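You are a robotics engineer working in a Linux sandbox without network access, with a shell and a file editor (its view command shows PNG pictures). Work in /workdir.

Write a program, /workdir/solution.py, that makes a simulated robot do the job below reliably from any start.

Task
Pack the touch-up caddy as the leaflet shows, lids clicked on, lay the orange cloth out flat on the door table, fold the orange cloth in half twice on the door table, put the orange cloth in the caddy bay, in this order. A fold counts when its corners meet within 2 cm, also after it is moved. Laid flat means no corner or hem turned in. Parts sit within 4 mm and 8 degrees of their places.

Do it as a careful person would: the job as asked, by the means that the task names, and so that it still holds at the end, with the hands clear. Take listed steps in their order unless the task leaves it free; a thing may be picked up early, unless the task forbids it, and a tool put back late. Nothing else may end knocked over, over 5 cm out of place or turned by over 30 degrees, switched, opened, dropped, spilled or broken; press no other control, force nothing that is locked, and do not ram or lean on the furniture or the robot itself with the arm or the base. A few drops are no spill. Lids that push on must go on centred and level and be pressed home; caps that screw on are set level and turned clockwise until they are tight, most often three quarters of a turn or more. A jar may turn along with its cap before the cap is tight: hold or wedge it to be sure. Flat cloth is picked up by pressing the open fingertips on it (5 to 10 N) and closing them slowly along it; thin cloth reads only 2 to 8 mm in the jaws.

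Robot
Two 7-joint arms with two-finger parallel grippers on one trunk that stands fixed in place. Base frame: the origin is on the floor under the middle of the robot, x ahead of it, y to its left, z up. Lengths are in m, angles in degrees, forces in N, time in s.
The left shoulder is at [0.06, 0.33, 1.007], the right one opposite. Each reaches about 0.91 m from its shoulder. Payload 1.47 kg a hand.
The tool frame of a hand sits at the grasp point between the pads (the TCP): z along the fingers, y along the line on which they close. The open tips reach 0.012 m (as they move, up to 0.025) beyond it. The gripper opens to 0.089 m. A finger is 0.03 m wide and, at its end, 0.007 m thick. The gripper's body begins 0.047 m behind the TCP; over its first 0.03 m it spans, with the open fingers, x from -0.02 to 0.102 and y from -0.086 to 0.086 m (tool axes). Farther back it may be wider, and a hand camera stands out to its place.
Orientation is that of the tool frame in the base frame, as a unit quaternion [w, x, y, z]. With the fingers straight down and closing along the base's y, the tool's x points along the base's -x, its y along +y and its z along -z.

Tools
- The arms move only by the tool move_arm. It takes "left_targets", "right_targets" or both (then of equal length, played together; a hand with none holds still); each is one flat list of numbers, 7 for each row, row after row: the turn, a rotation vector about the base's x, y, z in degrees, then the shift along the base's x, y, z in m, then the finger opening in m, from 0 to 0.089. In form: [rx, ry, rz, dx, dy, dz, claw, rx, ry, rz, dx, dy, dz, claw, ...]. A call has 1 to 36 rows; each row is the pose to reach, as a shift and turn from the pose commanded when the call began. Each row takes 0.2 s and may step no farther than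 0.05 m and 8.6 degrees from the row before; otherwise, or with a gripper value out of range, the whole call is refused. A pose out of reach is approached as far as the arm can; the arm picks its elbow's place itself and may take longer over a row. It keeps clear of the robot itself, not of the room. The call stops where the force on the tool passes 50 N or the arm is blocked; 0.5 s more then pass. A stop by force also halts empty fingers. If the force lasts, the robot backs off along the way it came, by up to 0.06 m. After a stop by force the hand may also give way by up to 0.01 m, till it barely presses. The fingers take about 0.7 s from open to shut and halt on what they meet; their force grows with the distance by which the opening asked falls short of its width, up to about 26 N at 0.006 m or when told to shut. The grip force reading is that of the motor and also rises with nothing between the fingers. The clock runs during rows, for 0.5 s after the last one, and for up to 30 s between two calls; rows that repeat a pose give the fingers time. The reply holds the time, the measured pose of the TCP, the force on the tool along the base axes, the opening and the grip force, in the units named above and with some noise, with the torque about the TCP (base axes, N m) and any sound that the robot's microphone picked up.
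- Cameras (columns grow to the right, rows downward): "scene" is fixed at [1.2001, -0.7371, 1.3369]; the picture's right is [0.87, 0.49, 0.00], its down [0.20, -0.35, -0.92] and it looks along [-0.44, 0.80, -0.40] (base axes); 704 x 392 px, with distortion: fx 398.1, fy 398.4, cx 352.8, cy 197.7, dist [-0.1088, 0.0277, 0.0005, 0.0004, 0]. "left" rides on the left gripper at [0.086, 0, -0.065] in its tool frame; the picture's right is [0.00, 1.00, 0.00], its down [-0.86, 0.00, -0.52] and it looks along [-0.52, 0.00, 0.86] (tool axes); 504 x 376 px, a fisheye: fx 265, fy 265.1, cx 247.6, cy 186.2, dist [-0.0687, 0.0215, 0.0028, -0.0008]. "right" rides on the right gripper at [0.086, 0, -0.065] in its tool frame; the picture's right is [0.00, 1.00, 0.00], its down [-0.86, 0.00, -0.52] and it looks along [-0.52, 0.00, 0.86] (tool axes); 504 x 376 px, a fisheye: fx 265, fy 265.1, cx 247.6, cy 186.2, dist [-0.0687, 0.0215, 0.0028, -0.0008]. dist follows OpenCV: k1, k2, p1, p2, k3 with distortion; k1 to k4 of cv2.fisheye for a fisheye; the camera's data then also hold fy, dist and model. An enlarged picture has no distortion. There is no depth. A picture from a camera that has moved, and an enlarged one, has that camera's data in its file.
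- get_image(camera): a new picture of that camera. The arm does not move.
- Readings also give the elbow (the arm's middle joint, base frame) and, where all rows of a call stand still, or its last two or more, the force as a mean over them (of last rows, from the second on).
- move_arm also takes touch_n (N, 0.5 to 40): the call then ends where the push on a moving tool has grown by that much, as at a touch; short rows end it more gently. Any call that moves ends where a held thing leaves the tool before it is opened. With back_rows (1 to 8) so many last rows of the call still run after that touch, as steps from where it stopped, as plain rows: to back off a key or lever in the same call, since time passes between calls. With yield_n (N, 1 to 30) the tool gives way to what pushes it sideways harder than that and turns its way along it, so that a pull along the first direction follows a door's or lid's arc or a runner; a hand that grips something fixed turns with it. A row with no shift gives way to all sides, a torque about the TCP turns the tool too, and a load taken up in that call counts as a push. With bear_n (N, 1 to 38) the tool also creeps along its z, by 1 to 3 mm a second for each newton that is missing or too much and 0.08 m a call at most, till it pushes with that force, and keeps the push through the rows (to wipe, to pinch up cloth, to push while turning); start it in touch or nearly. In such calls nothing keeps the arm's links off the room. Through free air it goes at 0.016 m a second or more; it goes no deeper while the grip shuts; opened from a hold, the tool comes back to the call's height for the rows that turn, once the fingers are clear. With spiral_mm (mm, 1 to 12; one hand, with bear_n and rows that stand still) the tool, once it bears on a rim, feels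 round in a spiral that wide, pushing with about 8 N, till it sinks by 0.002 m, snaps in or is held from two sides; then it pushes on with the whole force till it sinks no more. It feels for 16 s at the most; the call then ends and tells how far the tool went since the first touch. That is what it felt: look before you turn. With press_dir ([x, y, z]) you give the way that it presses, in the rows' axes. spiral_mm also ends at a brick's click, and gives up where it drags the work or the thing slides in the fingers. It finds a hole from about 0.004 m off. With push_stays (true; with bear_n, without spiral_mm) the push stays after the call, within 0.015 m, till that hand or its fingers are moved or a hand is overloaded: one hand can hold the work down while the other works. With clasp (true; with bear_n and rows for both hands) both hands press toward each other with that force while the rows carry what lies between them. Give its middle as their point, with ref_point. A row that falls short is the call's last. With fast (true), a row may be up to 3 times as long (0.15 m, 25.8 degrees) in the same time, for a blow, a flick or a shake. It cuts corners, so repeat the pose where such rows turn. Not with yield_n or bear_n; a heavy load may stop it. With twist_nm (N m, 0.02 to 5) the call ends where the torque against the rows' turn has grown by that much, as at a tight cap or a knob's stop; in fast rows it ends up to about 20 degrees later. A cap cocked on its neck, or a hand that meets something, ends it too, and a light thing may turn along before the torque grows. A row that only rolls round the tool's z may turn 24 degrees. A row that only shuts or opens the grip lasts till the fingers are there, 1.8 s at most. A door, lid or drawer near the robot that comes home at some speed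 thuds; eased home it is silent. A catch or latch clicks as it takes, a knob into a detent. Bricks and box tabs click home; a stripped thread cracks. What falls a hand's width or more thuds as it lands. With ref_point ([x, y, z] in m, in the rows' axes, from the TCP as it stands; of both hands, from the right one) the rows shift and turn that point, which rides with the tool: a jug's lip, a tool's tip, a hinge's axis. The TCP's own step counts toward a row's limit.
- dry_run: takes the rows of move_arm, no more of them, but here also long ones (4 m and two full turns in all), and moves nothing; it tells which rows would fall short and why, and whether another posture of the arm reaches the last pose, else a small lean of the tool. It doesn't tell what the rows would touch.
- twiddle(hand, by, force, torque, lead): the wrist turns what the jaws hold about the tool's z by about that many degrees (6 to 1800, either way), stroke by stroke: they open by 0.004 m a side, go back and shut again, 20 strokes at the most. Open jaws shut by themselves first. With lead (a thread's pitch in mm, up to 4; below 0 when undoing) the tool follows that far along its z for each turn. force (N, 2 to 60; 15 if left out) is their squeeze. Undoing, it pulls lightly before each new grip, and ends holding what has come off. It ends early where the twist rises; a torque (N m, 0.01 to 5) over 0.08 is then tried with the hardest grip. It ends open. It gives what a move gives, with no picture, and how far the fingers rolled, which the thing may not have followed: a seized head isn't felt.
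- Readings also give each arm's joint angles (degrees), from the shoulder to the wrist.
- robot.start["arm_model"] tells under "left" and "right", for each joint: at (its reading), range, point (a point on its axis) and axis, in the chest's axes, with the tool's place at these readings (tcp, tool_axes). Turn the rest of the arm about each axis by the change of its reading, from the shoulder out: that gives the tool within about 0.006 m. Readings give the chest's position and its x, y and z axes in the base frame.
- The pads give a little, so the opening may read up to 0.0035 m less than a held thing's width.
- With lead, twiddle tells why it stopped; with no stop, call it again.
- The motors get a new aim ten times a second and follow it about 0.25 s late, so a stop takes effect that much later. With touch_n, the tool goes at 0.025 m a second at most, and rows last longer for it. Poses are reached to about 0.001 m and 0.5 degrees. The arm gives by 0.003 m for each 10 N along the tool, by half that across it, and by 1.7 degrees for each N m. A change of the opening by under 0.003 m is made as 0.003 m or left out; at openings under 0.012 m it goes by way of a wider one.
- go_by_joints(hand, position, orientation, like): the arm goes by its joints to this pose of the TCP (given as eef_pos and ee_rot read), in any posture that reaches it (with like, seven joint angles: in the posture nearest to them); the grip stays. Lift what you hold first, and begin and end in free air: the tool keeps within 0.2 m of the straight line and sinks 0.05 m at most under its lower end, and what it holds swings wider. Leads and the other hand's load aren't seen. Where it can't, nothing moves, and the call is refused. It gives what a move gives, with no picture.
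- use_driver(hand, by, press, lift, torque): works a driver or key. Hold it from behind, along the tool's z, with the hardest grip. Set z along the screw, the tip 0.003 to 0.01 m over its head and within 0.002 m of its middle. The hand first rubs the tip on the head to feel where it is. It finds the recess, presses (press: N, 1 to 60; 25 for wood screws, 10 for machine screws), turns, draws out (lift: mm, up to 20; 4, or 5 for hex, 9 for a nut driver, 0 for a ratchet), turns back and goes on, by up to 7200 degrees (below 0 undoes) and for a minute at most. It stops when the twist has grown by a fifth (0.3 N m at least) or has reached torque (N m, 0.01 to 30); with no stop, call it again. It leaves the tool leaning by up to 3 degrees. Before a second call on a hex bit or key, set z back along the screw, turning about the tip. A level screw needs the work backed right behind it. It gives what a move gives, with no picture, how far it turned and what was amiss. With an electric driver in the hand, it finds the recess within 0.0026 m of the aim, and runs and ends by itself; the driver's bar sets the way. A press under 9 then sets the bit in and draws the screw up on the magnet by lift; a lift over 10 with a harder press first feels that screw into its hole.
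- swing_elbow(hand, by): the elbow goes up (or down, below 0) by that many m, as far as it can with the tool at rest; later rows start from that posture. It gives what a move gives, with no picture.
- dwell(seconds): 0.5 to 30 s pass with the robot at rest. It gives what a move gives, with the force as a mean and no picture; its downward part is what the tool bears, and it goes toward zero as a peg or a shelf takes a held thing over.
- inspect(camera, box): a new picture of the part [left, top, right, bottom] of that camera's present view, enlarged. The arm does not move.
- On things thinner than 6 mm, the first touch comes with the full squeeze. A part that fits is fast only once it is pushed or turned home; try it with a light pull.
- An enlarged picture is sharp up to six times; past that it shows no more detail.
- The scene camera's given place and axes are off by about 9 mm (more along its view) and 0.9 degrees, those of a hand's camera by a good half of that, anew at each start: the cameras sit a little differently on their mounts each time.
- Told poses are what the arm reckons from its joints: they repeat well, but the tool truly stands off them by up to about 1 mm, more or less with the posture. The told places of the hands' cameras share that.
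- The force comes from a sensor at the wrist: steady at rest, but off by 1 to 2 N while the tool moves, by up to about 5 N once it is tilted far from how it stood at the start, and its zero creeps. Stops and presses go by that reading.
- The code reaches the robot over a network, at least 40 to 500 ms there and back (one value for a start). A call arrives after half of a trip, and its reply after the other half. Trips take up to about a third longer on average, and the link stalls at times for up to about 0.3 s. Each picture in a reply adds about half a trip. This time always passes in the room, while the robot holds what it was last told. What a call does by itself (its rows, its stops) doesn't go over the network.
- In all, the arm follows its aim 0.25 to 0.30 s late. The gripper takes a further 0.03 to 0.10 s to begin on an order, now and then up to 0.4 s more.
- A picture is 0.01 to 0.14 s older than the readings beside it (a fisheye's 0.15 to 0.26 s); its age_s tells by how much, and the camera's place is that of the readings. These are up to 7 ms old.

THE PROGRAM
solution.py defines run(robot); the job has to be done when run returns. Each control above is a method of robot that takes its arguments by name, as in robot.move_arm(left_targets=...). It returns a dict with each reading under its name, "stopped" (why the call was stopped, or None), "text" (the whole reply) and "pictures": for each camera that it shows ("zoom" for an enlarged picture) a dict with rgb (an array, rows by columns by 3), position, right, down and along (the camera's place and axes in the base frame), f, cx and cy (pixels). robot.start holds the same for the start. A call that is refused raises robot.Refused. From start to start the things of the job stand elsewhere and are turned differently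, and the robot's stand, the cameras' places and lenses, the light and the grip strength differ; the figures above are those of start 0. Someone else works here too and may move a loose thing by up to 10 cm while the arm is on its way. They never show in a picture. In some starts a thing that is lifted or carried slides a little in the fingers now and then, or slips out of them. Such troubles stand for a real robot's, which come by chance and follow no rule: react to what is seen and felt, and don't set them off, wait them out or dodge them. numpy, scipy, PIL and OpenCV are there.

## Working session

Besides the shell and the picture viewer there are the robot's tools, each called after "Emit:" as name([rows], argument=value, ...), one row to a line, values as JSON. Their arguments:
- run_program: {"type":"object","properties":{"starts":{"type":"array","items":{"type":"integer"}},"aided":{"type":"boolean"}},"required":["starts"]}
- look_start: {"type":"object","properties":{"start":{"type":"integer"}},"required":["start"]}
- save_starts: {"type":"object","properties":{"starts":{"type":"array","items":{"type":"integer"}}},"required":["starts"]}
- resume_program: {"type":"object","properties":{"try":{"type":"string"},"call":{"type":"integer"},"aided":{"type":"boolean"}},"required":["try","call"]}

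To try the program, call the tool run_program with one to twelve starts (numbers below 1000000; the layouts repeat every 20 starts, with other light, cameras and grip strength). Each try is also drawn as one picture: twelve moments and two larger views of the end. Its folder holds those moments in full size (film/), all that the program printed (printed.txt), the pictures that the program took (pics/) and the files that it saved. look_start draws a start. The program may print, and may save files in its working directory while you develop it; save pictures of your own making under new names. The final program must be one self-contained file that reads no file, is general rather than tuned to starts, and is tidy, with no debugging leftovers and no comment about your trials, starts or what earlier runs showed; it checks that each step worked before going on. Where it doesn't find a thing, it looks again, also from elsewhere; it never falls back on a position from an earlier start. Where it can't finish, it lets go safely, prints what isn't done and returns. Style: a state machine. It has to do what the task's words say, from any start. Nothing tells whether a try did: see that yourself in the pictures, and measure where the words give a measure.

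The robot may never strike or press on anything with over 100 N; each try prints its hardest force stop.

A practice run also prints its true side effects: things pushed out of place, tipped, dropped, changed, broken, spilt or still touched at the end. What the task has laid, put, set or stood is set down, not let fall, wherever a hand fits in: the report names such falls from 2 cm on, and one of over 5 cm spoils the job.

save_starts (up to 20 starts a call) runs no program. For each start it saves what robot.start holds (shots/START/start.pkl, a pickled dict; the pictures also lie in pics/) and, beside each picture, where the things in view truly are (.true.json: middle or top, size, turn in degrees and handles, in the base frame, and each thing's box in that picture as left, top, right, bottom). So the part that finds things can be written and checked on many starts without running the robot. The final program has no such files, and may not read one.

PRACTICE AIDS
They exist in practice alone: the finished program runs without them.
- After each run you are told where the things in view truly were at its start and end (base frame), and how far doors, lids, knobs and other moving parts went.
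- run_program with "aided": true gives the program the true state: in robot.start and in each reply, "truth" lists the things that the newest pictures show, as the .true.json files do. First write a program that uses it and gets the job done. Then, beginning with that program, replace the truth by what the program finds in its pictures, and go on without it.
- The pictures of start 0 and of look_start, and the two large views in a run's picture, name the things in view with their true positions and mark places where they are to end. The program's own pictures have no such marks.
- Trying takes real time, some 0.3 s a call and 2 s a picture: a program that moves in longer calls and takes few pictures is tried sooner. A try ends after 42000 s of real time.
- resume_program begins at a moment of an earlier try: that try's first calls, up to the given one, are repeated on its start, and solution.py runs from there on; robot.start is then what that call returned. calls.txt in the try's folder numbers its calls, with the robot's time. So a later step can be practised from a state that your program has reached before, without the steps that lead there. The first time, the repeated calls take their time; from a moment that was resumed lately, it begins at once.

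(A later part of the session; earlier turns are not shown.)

```bash
cd /workdir; ls; ls dev; wc -l dev/*.py
```

```text
dev
pics
runs
shots
solution.py
start0
tmp
base.py
cloth.py
dbg.py
e1.py
e2.py
e3.py
e4.py
e5.py
e6.py
e7.py
e8.py
job_pack.py
kin.py
motion.py
pack.py
sheet.py
util.py
vis.py
  107 dev/base.py
   65 dev/cloth.py
   34 dev/dbg.py
   17 dev/e1.py
   21 dev/e2.py
   25 dev/e3.py
   17 dev/e4.py
   12 dev/e5.py
   69 dev/e6.py
   47 dev/e7.py
  126 dev/e8.py
  240 dev/job_pack.py
   40 dev/kin.py
  107 dev/motion.py
  219 dev/pack.py
   15 dev/sheet.py
   13 dev/util.py
  155 dev/vis.py
 1329 total
```

```bash
cd /workdir; cat dev/motion.py dev/vis.py
```

```text
from dataclasses import dataclass
from itertools import combinations, permutations, product

import cv2
import numpy as np
from scipy.ndimage import gaussian_filter1d
from scipy.optimize import least_squares
from scipy.spatial.transform import Rotation as Rot

TABLE = 0.88
UP = np.array([0.0, 0.0, 1.0])
WIDE = 0.089
HALF_FINGER = 0.014
CAMERA_PLACE = np.array([0.086, 0.0, -0.065])
CAMERA_AXES = np.array([[0.0, 1.0, 0.0], [-0.857, 0.0, -0.515], [-0.515, 0.0, 0.857]]).T

def at(xy, z):
    xy = np.asarray(xy, float)[..., :2]
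    return np.concatenate([xy, np.broadcast_to(z, xy.shape[:-1])[..., None]], -1)

def along(angle):
    return np.stack([np.cos(np.radians(angle)), np.sin(np.radians(angle))], -1)

def turned(xy, angle):
    return np.asarray(xy, float) @ np.array([along(angle), along(angle + 90)])

def unit(v):
    v = np.asarray(v, float)
    return v / np.maximum(np.linalg.norm(v, axis=-1, keepdims=True), 1e-9)

def heading(v): return float(np.degrees(np.arctan2(v[1], v[0])))

def wrap(angle, period=360.0): return (angle + period / 2) % period - period / 2

def tool(yaw, tilt=0.0):
    return Rot.from_euler('ZY', [yaw, -tilt], degrees=True).as_matrix() @ np.diag([1.0, -1.0, -1.0])

def tip_length(width): return 0.025 - 2.2 * (width - 0.012) ** 2

class Trouble(Exception):
    pass

class Arm:
    def __init__(self, side):
        self.side = side
        self.shoulder = np.array([0.06, 0.33 if side == 'left' else -0.33, 1.007])
        self.claw = WIDE
    def read(self, reply):
        self.p = np.array(reply[self.side + '_eef_pos'])
        w, x, y, z = reply[self.side + '_ee_rot']
        self.R = Rot.from_quat([x, y, z, w]).as_matrix()
        self.width = reply[self.side + '_width']
        self.force = np.array(reply[self.side + '_contact_force'])
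        self.joints = reply[self.side + '_joint angles']
    def reaches(self, p, R):
        d = p - 0.247 * R[:, 2] - self.shoulder
        ahead = d @ R[:, 2]
        return np.hypot(ahead, np.sqrt(d @ d - ahead ** 2) - 0.076) < 0.63
    @staticmethod
    def tip_pose(xy, height, yaw, tilt, width):
        R = tool(yaw, tilt)
        return at(xy, TABLE + height + HALF_FINGER * abs(R[2, 0])) - tip_length(width) * R[:, 2], R
    def lean(self, xy, height, yaw, least=0.0):
        """The least tilt with which the fingertips reach that spot, that high over the table; 90 if there is none."""
        return next((tilt for tilt in np.arange(least, 80, 2.0) if self.reaches(*self.tip_pose(xy, height, yaw, tilt, 0.03))), 90.0)
    def tips_at(self, xy, height, yaw=0.0, tilt=0.0, width=0.0):
        """Pose with the fingertips that high over the table, leaning as little over `tilt` as the reach allows."""
        lean = self.lean(xy, height, yaw, tilt)
        if lean == 90:
            raise Trouble(f'the {self.side} arm does not reach {np.round(xy[:2], 2)}')
        return self.tip_pose(xy, height, yaw, lean, width)

class Rig:
    def __init__(self, robot):
        self.robot = robot
        self.left, self.right = Arm('left'), Arm('right')
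        self.read(robot.start)
    def read(self, reply):
        self.left.read(reply); self.right.read(reply); self.reply = reply
        return reply['stopped']
    def move(self, plans, step=0.045, turn=8.0, still=0, **options):
        """plans: for each arm that moves, equally many goals (position, orientation[, opening]); None keeps a value."""
        tracks = {arm: [(arm.p, arm.R, arm.claw)] for arm in plans}
        for goals in zip(*plans.values()):
            legs = {}
            for arm, goal in zip(plans, goals):
                last = tracks[arm][-1]
                p, R, claw = [a if b is None else b for a, b in zip(last, (*goal, None))]
                legs[arm] = last, np.asarray(p) - last[0], Rot.from_matrix(R @ last[1].T).as_rotvec(), claw - last[2]
            n = int(np.ceil(max(max(np.linalg.norm(d) / step, np.degrees(np.linalg.norm(r)) / turn, 1) for _, d, r, _ in legs.values())))
            for arm, ((p, R, claw), d, r, c) in legs.items():
                tracks[arm] += [(p + d * s, Rot.from_rotvec(r * s).as_matrix() @ R, claw + c * s) for s in np.arange(1, n + 1) / n]
        tracks = {arm: t[1:] + t[-1:] * still for arm, t in tracks.items()}
        for first in range(0, len(tracks[arm]), 36):
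            rows = {}
            for arm, track in tracks.items():
                part = track[first:first + 36]
                arm.claw = part[-1][2]
                rows[arm.side + '_targets'] = [float(v) for p, R, claw in part for v in (
                    *Rot.from_matrix(R @ arm.R.T).as_rotvec(degrees=True), *(p - arm.p), np.clip(claw, 0, WIDE))]
            stopped = self.read(self.robot.move_arm(**rows, **options))
            if stopped: return stopped
    def go(self, arm, *goals, **options): return self.move({arm: goals}, **options)
    def swing(self, arm, p, R, like):
        x, y, z, w = Rot.from_matrix(R).as_quat()
        return self.read(self.robot.go_by_joints(hand=arm.side, position=[float(v) for v in p], orientation=[w, x, y, z], like=like))



# ---------------------------------------------------------------- pictures

class View:
    """An enlarged (undistorted) picture of a hand camera, corrected for how the camera sits on its mount."""

    def __init__(self, picture, mount):
        axes = Rot.from_matrix(np.stack([picture['right'], picture['down'], picture['along']], 1)).as_matrix()
        self.picture = picture
        self.position = picture['position'] + axes @ mount[:3]
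        self.axes = axes @ Rot.from_rotvec(mount[3:]).as_matrix()
        self.middle = np.array([picture['cx'], picture['cy']])

    def pixels(self, points):
        d = (points - self.position) @ self.axes
        return self.middle + self.picture['f'] * d[..., :2] / np.maximum(d[..., 2:], 1e-3)

    def points(self, pixels, z):
        rays = at((pixels - self.middle) / self.picture['f'], 1.0) @ self.axes.T
        return (self.position + rays * ((z - self.position[2]) / rays[..., 2])[..., None])[..., :2]

    def colours(self, points):
        """Colours at a two-dimensional array of points; black outside the picture."""
        return cv2.remap(self.picture['rgb'].astype(np.float32), self.pixels(points).astype(np.float32), None, cv2.INTER_LINEAR)


class Map:
    """A view redrawn on a level plane: rows run along -x, columns along -y."""

    def __init__(self, view, centre, half, z=TABLE, cell=0.001):
        self.cell, self.origin = cell, np.asarray(centre[:2]) + half
        rows, columns = np.indices(np.round(2 * np.broadcast_to(half, 2) / cell).astype(int))
        self.grid = self.xy(np.dstack([columns, rows]))
        self.rgb = view.colours(at(self.grid, z))
        self.seen = cv2.erode((self.rgb.max(2) > 0).astype(np.uint8), np.ones((7, 7), np.uint8)) > 0

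    def xy(self, cells):
        return self.origin - np.asarray(cells, float)[..., ::-1] * self.cell

    def cells(self, xy):
        return ((self.origin - np.asarray(xy)[..., :2]) / self.cell)[..., ::-1]


def tints(rgb):
    """Log ratios red/green and green/blue, and log brightness."""
    red, green, blue = np.moveaxis(np.log(rgb + 4), -1, 0)
    return np.stack([red - green, green - blue, green], -1)


class Eye:
    """The left hand's camera."""

    def __init__(self, rig):
        self.rig, self.arm, self.mount = rig, rig.left, np.zeros(6)

    def pose(self, position, yaw=0.0, tilt=31.0):
        R = tool(yaw, tilt)
        return np.asarray(position) - R @ CAMERA_PLACE, R

    def look(self, centre, half, z=TABLE):
        """Enlarges the part of the picture that shows this patch."""
        patch = at(np.asarray(centre[:2]) + np.array([(a, b) for a in (-1, 0, 1) for b in (-1, 0, 1)]) * half, z)
        d = ((patch - self.arm.p) @ self.arm.R - CAMERA_PLACE) @ CAMERA_AXES
        lens = self.rig.robot.start['pictures']['left']
        size = np.array(lens['rgb'].shape[1::-1])
        angle = np.arccos(unit(d)[:, 2:])
        pixels = [lens['cx'], lens['cy']] + lens['f'] * unit(d[:, :2]) * angle * (1 + lens['dist'][0] * angle ** 2)
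        low, high = np.clip(pixels.min(0) - 6, 0, size - 40), np.clip(pixels.max(0) + 6, 40, size)
        reply = self.rig.robot.inspect(camera='left', box=[int(v) for v in (*low, *high)])
        self.truth = reply.get('truth')
        return View(reply['pictures']['zoom'], self.mount)


# ---------------------------------------------------------------- the caddy

RACK_TOP, BAY_FLOOR = 0.904, 0.885
PITCH = 0.07
SLOT_X, STRIP_X, MARKER_Y = 0.045, 0.0295, 0.035
BAY_MIDDLE, BAY_HALF = np.array([-0.1245, 0.0]), np.array([0.0995, 0.11])


def circle(centre, radius, count):
    normals = along(np.arange(count) * 360 / count + 5)
    return np.hstack([centre + radius * normals, normals])


def rectangle(centre, half):
    rows = []
    for axis in (0, 1):
        normal, side = np.eye(2)[axis], np.eye(2)[1 - axis] * half
        for sign in (-1, 1):
            rows += [[*(centre + sign * normal * half + s * side), *(sign * normal)] for s in np.linspace(-0.7, 0.7, 2 + int(half[1 - axis] / 0.004))]
    return np.array(rows)


COLUMNS = -PITCH, 0.0, PITCH
RACK_RIMS = np.vstack([circle([0, y], 0.01825, 32) for y in COLUMNS] + [circle([0, MARKER_Y], 0.0076, 16)]
                      + [rectangle([SLOT_X, y], [0.008, 0.025]) for y in COLUMNS]
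                      + [rectangle([STRIP_X, y], [0.0045, 0.025]) for y in COLUMNS])


def placed(pose, xy):
    """Points of a thing's own frame in the base frame; pose is (x, y, yaw)."""
    return pose[:2] + turned(xy, pose[2])


def spot_rack(view, centre, half):
    """Rough pose of the rack, by its pattern of dark holes, or None."""
    plan = Map(view, centre, half, RACK_TOP, 0.002)
    light = cv2.GaussianBlur(tints(plan.rgb)[..., 2], (0, 0), 1)
    offsets = -0.002 * np.moveaxis(np.indices((141, 141)) - 70, 0, -1)
    best = 0.6, None
    for yaw in range(-45, 46, 3):
        x, y = np.moveaxis(turned(offsets, -yaw), -1, 0)
        dark = (np.hypot(x, wrap(y, PITCH)) < 0.018) | (np.hypot(x, y - MARKER_Y) < 0.008)
        area = (abs(x) < 0.023) & (abs(y) < 0.104)
        pattern = np.where(area, dark[area].mean() - dark, 0).astype(np.float32)
        weights = area.astype(np.float32) / area.sum()
        spread = cv2.filter2D(light ** 2, -1, weights) - cv2.filter2D(light, -1, weights) ** 2
        match = cv2.filter2D(light, -1, pattern / area.sum()) / np.sqrt(np.maximum(spread, 0.01)) / pattern[area].std()
        if match.max() > best[0]:
            best = match.max(), np.array([*plan.grid.reshape(-1, 2)[match.argmax()], yaw])
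    return best[1]


def find_edges(view, rims, pose, z, reach):
    """Pixels of the strongest edges across the rims (rows of point and normal), and which of them were found."""
    steps = np.arange(-reach, reach, 0.0001)
    points = at(placed(pose, rims[:, None, :2] + steps[:, None] * rims[:, None, 2:]), z)
    colours = view.colours(points)
    strength = np.linalg.norm(gaussian_filter1d(colours, 3, axis=1, order=1), axis=2)
    best = strength.argmax(1)
    found = (best > 0) & (best < len(steps) - 1) & (strength.max(1) > 0.6) & (colours.max(2).min(1) > 0)
    return view.pixels(points[np.arange(len(best)), best]), found


def fit_rims(pictures, mount, rims, pose, z, reaches, free_mount=False):
    """Fits the pose of rims at height z, and on request the camera's mount, to the pictures. Also gives the share of the rims that agree."""
    spread = np.repeat([0.004, 0.008], 3)

    def views(guess):
        return [View(picture, guess[3:] * spread if free_mount else mount) for picture in pictures]

    def misses(guess):
        gaps = [((turned(view.points(pixels, z) - guess[:2], -guess[2]) - rims[:, :2]) * rims[:, 2:]).sum(1)[found]
                for view, (pixels, found) in zip(views(guess), edges)]
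        return np.concatenate([*gaps, 0.0003 * guess[3:], [1e-5 * (guess[2] - pose[2])]]) / 0.0003

    fitted = np.r_[pose, mount / spread] if free_mount else np.array(pose, float)
    for reach in reaches:
        edges = [find_edges(view, rims, fitted[:3], z, reach) for view in views(fitted)]
        fitted = least_squares(misses, fitted, loss='cauchy', f_scale=reach / 0.001, x_scale='jac', max_nfev=40).x
    agreeing = (abs(misses(fitted)) < 2.5).sum() / len(rims) / len(pictures)
    return fitted[:3], fitted[3:] * spread if free_mount else mount, agreeing
```

```bash
cd /workdir; cat dev/cloth.py dev/dbg.py dev/e8.py
```

```text
# ---------------------------------------------------------------- the cloth as it is seen

SIDE = 0.28


def cross(a, b):
    return a[..., 0] * b[..., 1] - a[..., 1] * b[..., 0]


@dataclass
class Tip:
    index: int          # on the rim
    xy: np.ndarray
    inward: np.ndarray
    angle: float


class Outline:
    """The cloth's silhouette on the table: its rim, anticlockwise in steps of a millimetre, and the tips that stand out of it."""

    def __init__(self, plan, wood):
        tint = tints(cv2.GaussianBlur(plan.rgb, (0, 0), 0.8)) - wood
        self.plan, self.tint = plan, tint
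        orange = plan.seen & (tint[..., 0] > 0.18) & (tint[..., 2] > -1.2) & (plan.grid[..., 0] < 1.0)
        orange = cv2.morphologyEx(orange.astype(np.uint8), cv2.MORPH_CLOSE, np.ones((3, 3), np.uint8))
        contour = max(cv2.findContours(orange, cv2.RETR_EXTERNAL, cv2.CHAIN_APPROX_NONE)[0], key=cv2.contourArea, default=np.zeros((1, 1, 2), np.int32))
        self.mask = cv2.drawContours(np.zeros_like(orange), [contour], 0, 1, -1) > 0
        self.area = self.mask.sum() * plan.cell ** 2
        if self.area < 0.004:
            return
        self.middle = plan.grid[self.mask].mean(0)
        rim = gaussian_filter1d(plan.xy(contour[:, 0]), 1.0, axis=0, mode='wrap')
        rim = rim if cross(rim, np.roll(rim, -1, 0)).sum() > 0 else rim[::-1]
        rim = np.vstack([rim, rim[:1]])
        run = np.r_[0, np.cumsum(np.linalg.norm(np.diff(rim, axis=0), axis=1))]
        self.rim = np.stack([np.interp(np.arange(0, run[-1], 0.001), run, axis) for axis in rim.T], 1)
        self.tips = self.find_tips()

    def find_tips(self):
        def corner(span):
            back, ahead = (unit(np.roll(self.rim, k, 0) - self.rim) for k in (span, -span))
            return np.degrees(np.arctan2(cross(ahead, back), (ahead * back).sum(1))) % 360, unit(ahead + back)

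        (wide, inward), (close, _) = corner(25), corner(8)
        angles, tips = (wide + close) / 2, []
        while angles.min() < 140:
            i = angles.argmin()
            tips.append(Tip(i, self.rim[i], inward[i], angles[i]))
            angles[np.arange(i - 20, i + 21) % len(angles)] = 180
        return tips

    def stretch(self, a, b):
        """The rim from one tip on to another."""
        return np.roll(self.rim, -a.index, 0)[:(b.index - a.index) % len(self.rim) + 1]

    def box(self):
        """Corners of the smallest rectangle around the cloth, anticlockwise."""
        corners = cv2.boxPoints(cv2.minAreaRect(self.rim.astype(np.float32))).astype(float)
        return corners if cross(corners[1] - corners[0], corners[2] - corners[1]) > 0 else corners[::-1]

    def gaps(self):
        """How far the cloth stays from each corner of that rectangle."""
        return np.linalg.norm(self.box()[:, None] - self.rim, axis=2).min(1)

import builtins, json
np.set_printoptions(precision=3, suppress=True, linewidth=200)
def print(*a):
    with open('log.txt', 'a') as f: builtins.print(*a, file=f)
def tru(things):
    d = {}
    for t in things or []: d.setdefault(t['name'], t)
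    return d
def true_near(things, xy):
    c = [t for t in things or [] if 'centre' in t and 'yaw' in t]
    t = min(c, key=lambda t: np.linalg.norm(np.array(t['centre'][:2]) - xy[:2]), default=None)
    return t and (t['centre'], t['yaw'], t.get('tilt'))
def heard(rig):
    return [l for l in rig.reply['text'].split('\n') if not l.startswith(('left', 'right', 'time', 'chest'))][:3]
def true_parts(things, off):
    out = []
    for t in things:
        for k in (STICK, LID, JAR, MARKER):
            if t['name'].endswith(k.name):
                out.append(Part(k, t['name'].split()[0], np.array([t['centre'][0] + off[0], t['centre'][1] + off[1], t['yaw'] - 90]), t['foot_top_z'][0])); break
    return out
LAY = {0: (0.491, .071), 1: (0.534, .081), 2: (0.51, .027), 3: (0.47, .07), 4: (0.508, .084), 5: (0.492, .083), 6: (0.498, .08), 7: (0.487, .085), 8: (0.488, .073), 9: (0.537, -.015),
       10: (0.485, .072), 11: (0.538, -.017), 12: (0.543, .023), 13: (0.485, .074), 14: (0.547, .077), 15: (0.478, .086), 16: (0.51, .081), 17: (0.47, .0701), 18: (0.502, .077), 19: (0.517, .083)}
def layout(robot):
    T = tru(robot.start['truth']); c = np.array(T['leaflet']['centre'][:2]); k = min(LAY, key=lambda k: np.linalg.norm(c - LAY[k]))
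    if k in (3, 17): k = 3 if T['orange cloth']['centre'][1] > 0.4 else 17
    return k
def begin(robot):
    rig = Rig(robot); L, Rr = rig.left, rig.right; eye = Eye(rig)
    rig.move({L: [([*L.p[:2], 1.25], None)] * 2, Rr: [([0.3, Rr.p[1], 1.22], None), ([0.3, -0.2, 1.25], None)]})
    rig.swing(Rr, [0.38, -0.25, 1.2], tool(0, 30), [10, -30, 0, 100, 0, 70, 10])
    rig.swing(L, *eye.pose([0.55, 0.6, 1.33], 0, 28), [-30, 0, 0, 80, 15, 60, -35])
    return rig, eye

class Lab:
    def __init__(s, robot, rig, eye, pk, k):
        s.robot, s.rig, s.eye, s.pk, s.k = robot, rig, eye, pk, k; s.L, s.R = rig.left, rig.right; s.n = 0
        s.lf = tru(robot.start['truth'])['leaflet']; s.wy = s.lf['centre'][1] + 0.035
    def see(s, centre, half, tag):
        view = s.eye.look(centre, half); o = Outline(Map(view, centre, np.add(half, 0.02)), s.pk.wood); c = tru(s.eye.truth).get('orange cloth')
        print('SEE', s.n, tag, 't', s.rig.reply['time_s'], 'area %.2f' % (o.area / SIDE ** 2), c and (c['lies_open'], c['own_corners']))
        im = np.clip(o.plan.rgb, 0, 255).astype(np.uint8)[..., ::-1].copy()
        for t in o.tips: cv2.putText(im, '%d' % t.angle, tuple(o.plan.cells(t.xy).astype(int).tolist()), 0, 0.45, (255, 255, 255))
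        for q in (c['own_corners'] if c else []): cv2.circle(im, tuple(o.plan.cells(q).astype(int).tolist()), 3, (255, 0, 0), -1)
        cv2.imwrite('see%02d.png' % s.n, im); s.n += 1; s.true = c
        return o
    def survey(s, tag):
        s.rig.move({s.L: [(*s.eye.pose([0.52, s.wy, 1.36], 0, 26), WIDE)], s.R: [([0.42, s.wy - 0.4, 1.17], tool(0, 30), WIDE)]}, still=1)
        return s.see((0.61, s.wy), (0.21, 0.26), tag)
    def pinch(s, spots, w=0.04, n=8, press=0.0015):
        rig = s.rig; spots = {a: (xy, yaw, max(t, a.lean(xy, 0, yaw, t))) for a, (xy, yaw, t) in spots.items()}
        rig.move({a: [(*a.tip_pose(xy, 0.08, yaw, t, w), w), a.tip_pose(xy, 0.006, yaw, t, w)] for a, (xy, yaw, t) in spots.items()}, still=1)
        rig.move({a: [a.tip_pose(xy, -press, yaw, t, w)] for a, (xy, yaw, t) in spots.items()}, still=1)
        f0 = [a.force[2] for a in spots]; e = [(a.p - a.tip_pose(xy, 0, yaw, t, w)[0]) * 1e3 for a, (xy, yaw, t) in spots.items()]
        rig.move({a: [(a.p - a.R[:, 2] * (tip_length(c) - tip_length(w)), None, c) for c in np.linspace(w, 0, n + 1)[1:]] for a in spots}, still=2)
        print('  pinch', [(np.round(xy, 3).tolist(), round(yaw), t) for xy, yaw, t in spots.values()], 'F', f0, [a.force[2] for a in spots], e, 'w', [a.width for a in spots])
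    def open_up(s, arms, shift=(0, 0, 0.07)):
        s.rig.move({a: [(None, None, 0.035), (None, None), (a.p + shift, None)] for a in arms})
    def first(s):
        rig, L, Rr, lf = s.rig, s.L, s.R, s.lf; y = s.pk.rack[1] - 0.31
        rig.go(L, s.eye.pose([0.64, y, 1.3], 0, 30), still=1); o = s.see((0.69, y), (0.2, 0.19), 'heap')
        U = along(lf['yaw'] - 90); V = np.array([-U[1], U[0]]); O = np.array(lf['centre'][:2]); c = []
        for t in o.tips:
            for d in np.arange(0.025, 0.1, 0.005):
                g = t.xy + d * t.inward
                if (g - O) @ U > 0.0965 + 0.055 or (g - O) @ V > 0.21 + 0.075: c.append((t.angle + 1000 * d - 300 * np.linalg.norm(t.xy - o.middle), g)); break
        g = min(c, key=lambda c: c[0])[1]
        s.pinch({L: (g, 0, 0)})
        rig.go(L, (L.p + [0.01, 0.02, 0.06], None), L.tips_at((0.6, s.wy + 0.32), 0.4, 0, 20)); print('  w', L.width)
        def hold(O, U, back=0):
            R = tool(heading(U), 60); return np.array([*(O - 0.058 * U - 0.126 * np.array([-U[1], U[0]])), TABLE + 0.06]) - back * R[:, 2], R
        Rr.claw = 0.06
        rig.go(Rr, hold(O, U, 0.13), hold(O, U, 0.04), hold(O, U), still=1); rig.go(Rr, (None, None, 0), still=1); print('  gusset', Rr.width, Rr.joints)
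        print('  ', rig.go(Rr, hold(O + [0.03, 0.015], U), hold(np.array([0.925, O[1] + 0.015]), np.array([1., 0])), step=0.035), Rr.joints)
        rig.go(Rr, (None, None, 0.05), (Rr.p - 0.08 * Rr.R[:, 2], None), ([0.55, s.wy - 0.3, 1.15], tool(0, 30)))
        rig.swing(Rr, [0.42, s.wy - 0.4, 1.17], tool(0, 30), [10, -30, 0, 100, 0, 70, 10]); print('  ', Rr.joints)
        x = 0.59
        rig.go(L, L.tips_at((x, s.wy + 0.32), 0.36, 0, 15), L.tips_at((x, s.wy - 0.08), 0.03), L.tips_at((x, s.wy - 0.17), 0.008), step=0.04)
        s.open_up([L], (0, -0.01, 0.07))
    def pair(s, o):
        best = None
        for a, b in permutations(o.tips, 2):
            rim = o.stretch(a, b); d = np.linalg.norm(a.xy - b.xy); u = unit(b.xy - a.xy); bow = abs(cross(u, rim - a.xy)).max()
            if 0.2 < d < SIDE + 0.025 and len(rim) < 330 and max(a.angle, b.angle) < 115:
                cost = abs(len(rim) / 1000 - SIDE) / 0.02 + bow / 0.015 + sum(max(t.angle - 92, 0) / 10 for t in (a, b)) + 0.8 * abs(u[0])
                if cost < 5 and (best is None or cost < best[0]): best = cost, a, b
        if best:
            _, a, b = best; u = unit(b.xy - a.xy); n = np.array([-u[1], u[0]]); tri = o.area < 0.62 * SIDE ** 2
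            def spot(t, sg):
                inset = 0.026 if (tri and t.angle > 70 and s.k % 2) else 0.016 if t.angle > 70 else 0.022
                return t.xy + sg * inset * u + (0.008 if t.angle > 70 else 0.004) * n
            print('  edge', round(best[0], 1), a.xy, round(a.angle), b.xy, round(b.angle))
            return spot(a, 1), spot(b, -1)
        D = np.linalg.norm(o.rim[::3, None] - o.rim[None, ::3], axis=2); i, j = np.unravel_index(D.argmax(), D.shape); a, b = o.rim[3 * i], o.rim[3 * j]; u = unit(b - a)
        print('  ends', a, b, round(D.max(), 3)); return a + 0.018 * u, b - 0.018 * u
    def hang(s, o, a, b):
        rig, L, Rr = s.rig, s.L, s.R
        if (a - b) @ (0.25, 1) < 0: a, b = b, a
        u = unit(a - b); yaw = heading(u) - 90; side = 1 if (o.middle - a) @ along(yaw) > -0.02 else -1
        def best(arm, xy):
            ys = sorted((y for y in yaw + np.array([0, 15, -15, 30, -30, 45, -45, 60, -60]) if arm.lean(xy, 0, y) <= 30), key=lambda y: abs(y - yaw) + 2 * max(arm.lean(xy, 0, y) - 16, 0))
            return xy, ys[0], 0
        sp = {L: best(L, a), Rr: best(Rr, b)}; s.pinch(sp)
        if min(L.width, Rr.width) < 0.0005: s.open_up([L, Rr]); return
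        D = np.linalg.norm(a - b) - 0.012; x0 = 0.755 if side > 0 else 0.445
        def both(x, h, t): return {L: L.tips_at((x, s.wy + D / 2), h, 0, t), Rr: Rr.tips_at((x, s.wy - D / 2), h, 0, t)}
        H = 0.3 if D < 0.3 else 0.23; g = both(0.68 if side > 0 else 0.52, H, 15)
        if abs(yaw) > 25:
            m = (a + b) / 2; v = along(90 + yaw / 2) * D / 2; mid = {L: L.tips_at(m + v, 0.18, yaw / 2, 10), Rr: Rr.tips_at(m - v, 0.18, yaw / 2, 10)}
            st = rig.move({arm: [(arm.p + 0.04 * UP, None), mid[arm], g[arm]] for arm in g}, still=1)
        else: st = rig.move({arm: [(arm.p + 0.04 * UP, None), g[arm]] for arm in g}, still=1)
        y0 = L.p[1] - Rr.p[1]; e = (0.41 - D) / 2
        st2 = rig.move({L: [(L.p + [0, e, 0], None)], Rr: [(Rr.p - [0, e, 0], None)]}, step=0.02, touch_n=2.5)
        D += L.p[1] - Rr.p[1] - y0 - 0.003; print('  side', side, 'taut', st, bool(st2), round(D, 3), L.width, Rr.width, L.force, Rr.force)
        H = 0.285 if D < 0.3 else 0.22
        if side > 0: gs = [both(0.76, H + 0.01, 30), both(0.76, H + 0.01, 30), both(0.76, H + 0.01, 30), both(0.75, H, 30), both(0.49, 0.02, 15), both(0.455, 0.005, 10)]
        else: gs = [both(0.44, H + 0.01, 10), both(0.44, H + 0.01, 10), both(0.44, H + 0.01, 10), both(0.45, H, 10), both(0.71, 0.02, 10), both(0.745, 0.005, 10)]
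        st = rig.move({arm: [g[arm] for g in gs] for arm in (L, Rr)}, step=0.04)
        print('  laid', st, L.width, Rr.width, L.force, Rr.force)
        s.open_up([L, Rr], (-0.015 * side, 0, 0.07))
    def fold1(s, o):
        rig, L, Rr = s.rig, s.L, s.R; B = o.box(); mids = (B + np.roll(B, -1, 0)) / 2; i = mids[:, 1].argmax(); a, b = mids[i], mids[i - 2]; u = unit(a - b); yaw = heading(u)
        a, b = a - 0.013 * u, b + 0.013 * u
        s.pinch({L: (a, yaw, 0), Rr: (b, yaw, 0)}, w=0.04 if s.k % 2 else 0.05)
        D = np.linalg.norm(a - b) - 0.002; roll = 30 if s.k % 4 < 2 else 0
        def both(x, h, r=0):
            out = {}
            for arm, sg in ((L, 1), (Rr, -1)):
                p, R = arm.tips_at((x, s.wy + sg * D / 2), h, 90, 0); Q = Rot.from_euler('y', -r, degrees=True).as_matrix(); tip = p + 0.025 * R[:, 2]
                out[arm] = tip - 0.025 * (Q @ R)[:, 2], Q @ R
            return out
        x = (a[0] + b[0]) / 2; gs = [both(x, 0.15), both(0.69, 0.15), both(0.69, 0.15), both(0.69, 0.15), both(0.68, 0.135), both(0.54, 0.02, roll), both(0.50, 0.01, roll)]
        rig.move({arm: [(arm.p + 0.03 * UP, None)] + [g[arm] for g in gs[:4]] for arm in (L, Rr)}, step=0.035); s.robot.get_image(camera='scene')
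        st = rig.move({arm: [g[arm] for g in gs[4:]] for arm in (L, Rr)}, step=0.03)
        print('  fold1 roll', roll, st, L.width, Rr.width, L.force, Rr.force)
        rig.move({a: [(a.p + [-0.012, 0, 0], None, 0.012), (a.p + [-0.024, 0, 0], None, 0.024), (a.p + [-0.035, 0, 0.0], None), (a.p + [-0.04, 0, 0.07], None)] for a in (L, Rr)})
    def capture(s, o):
        rig, L = s.rig, s.L; B = o.box(); far = B[np.argsort(B[:, 0])[2:]]; far = far[np.argsort(-far[:, 1])]; u = unit(far[1] - far[0]); n = np.array([u[1], -u[0]])
        tests = [('left corner, across short edge', far[0] + 0.012 * u + 0.014 * n, heading(u) + 90, 0.04, 0.0015),
                 ('right corner, across, hard', far[1] - 0.012 * u + 0.014 * n, heading(u) + 90, 0.04, 0.004),
                 ('middle of open edge, along, hard', far.mean(0) + 0.012 * n, heading(u) + 90, 0.05, 0.004)]
        for name, xy, yaw, w, press in tests:
            print(' ', name); s.pinch({L: (xy, yaw, 0)}, w=w, press=press); p = L.p.copy()
            rig.go(L, (p + at(0.02 * n, 0.05), None), still=1); c = tru(s.robot.get_image(camera='left')['truth']).get('orange cloth'); print('   up', L.width, c and c['own_corners'])
            rig.go(L, (p + 0.004 * UP, None)); s.open_up([L])
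        s.survey('after tests')

def run(robot):
    k = layout(robot); print('layout', k); rig, eye = begin(robot); pk = Packing(rig, eye); state = pk.find_caddy()
    if k in (2, 5, 10, 14):
        while state: state = state()
        print('done', [s.filled for s in pk.seats], rig.reply['time_s']); return
    s = Lab(robot, rig, eye, pk, k); s.first()
    for n in range(5):
        o = s.survey('lay %d' % n); print('  gaps', o.gaps() * 1e3, np.linalg.norm(np.diff(o.box()[:3], axis=0), axis=1))
        if o.area > 0.9 * SIDE ** 2 and o.gaps().max() < 0.035: break
        if n == 4: return
        s.hang(o, *s.pair(o))
    s.fold1(o); o = s.survey('fold1'); s.capture(o)
```

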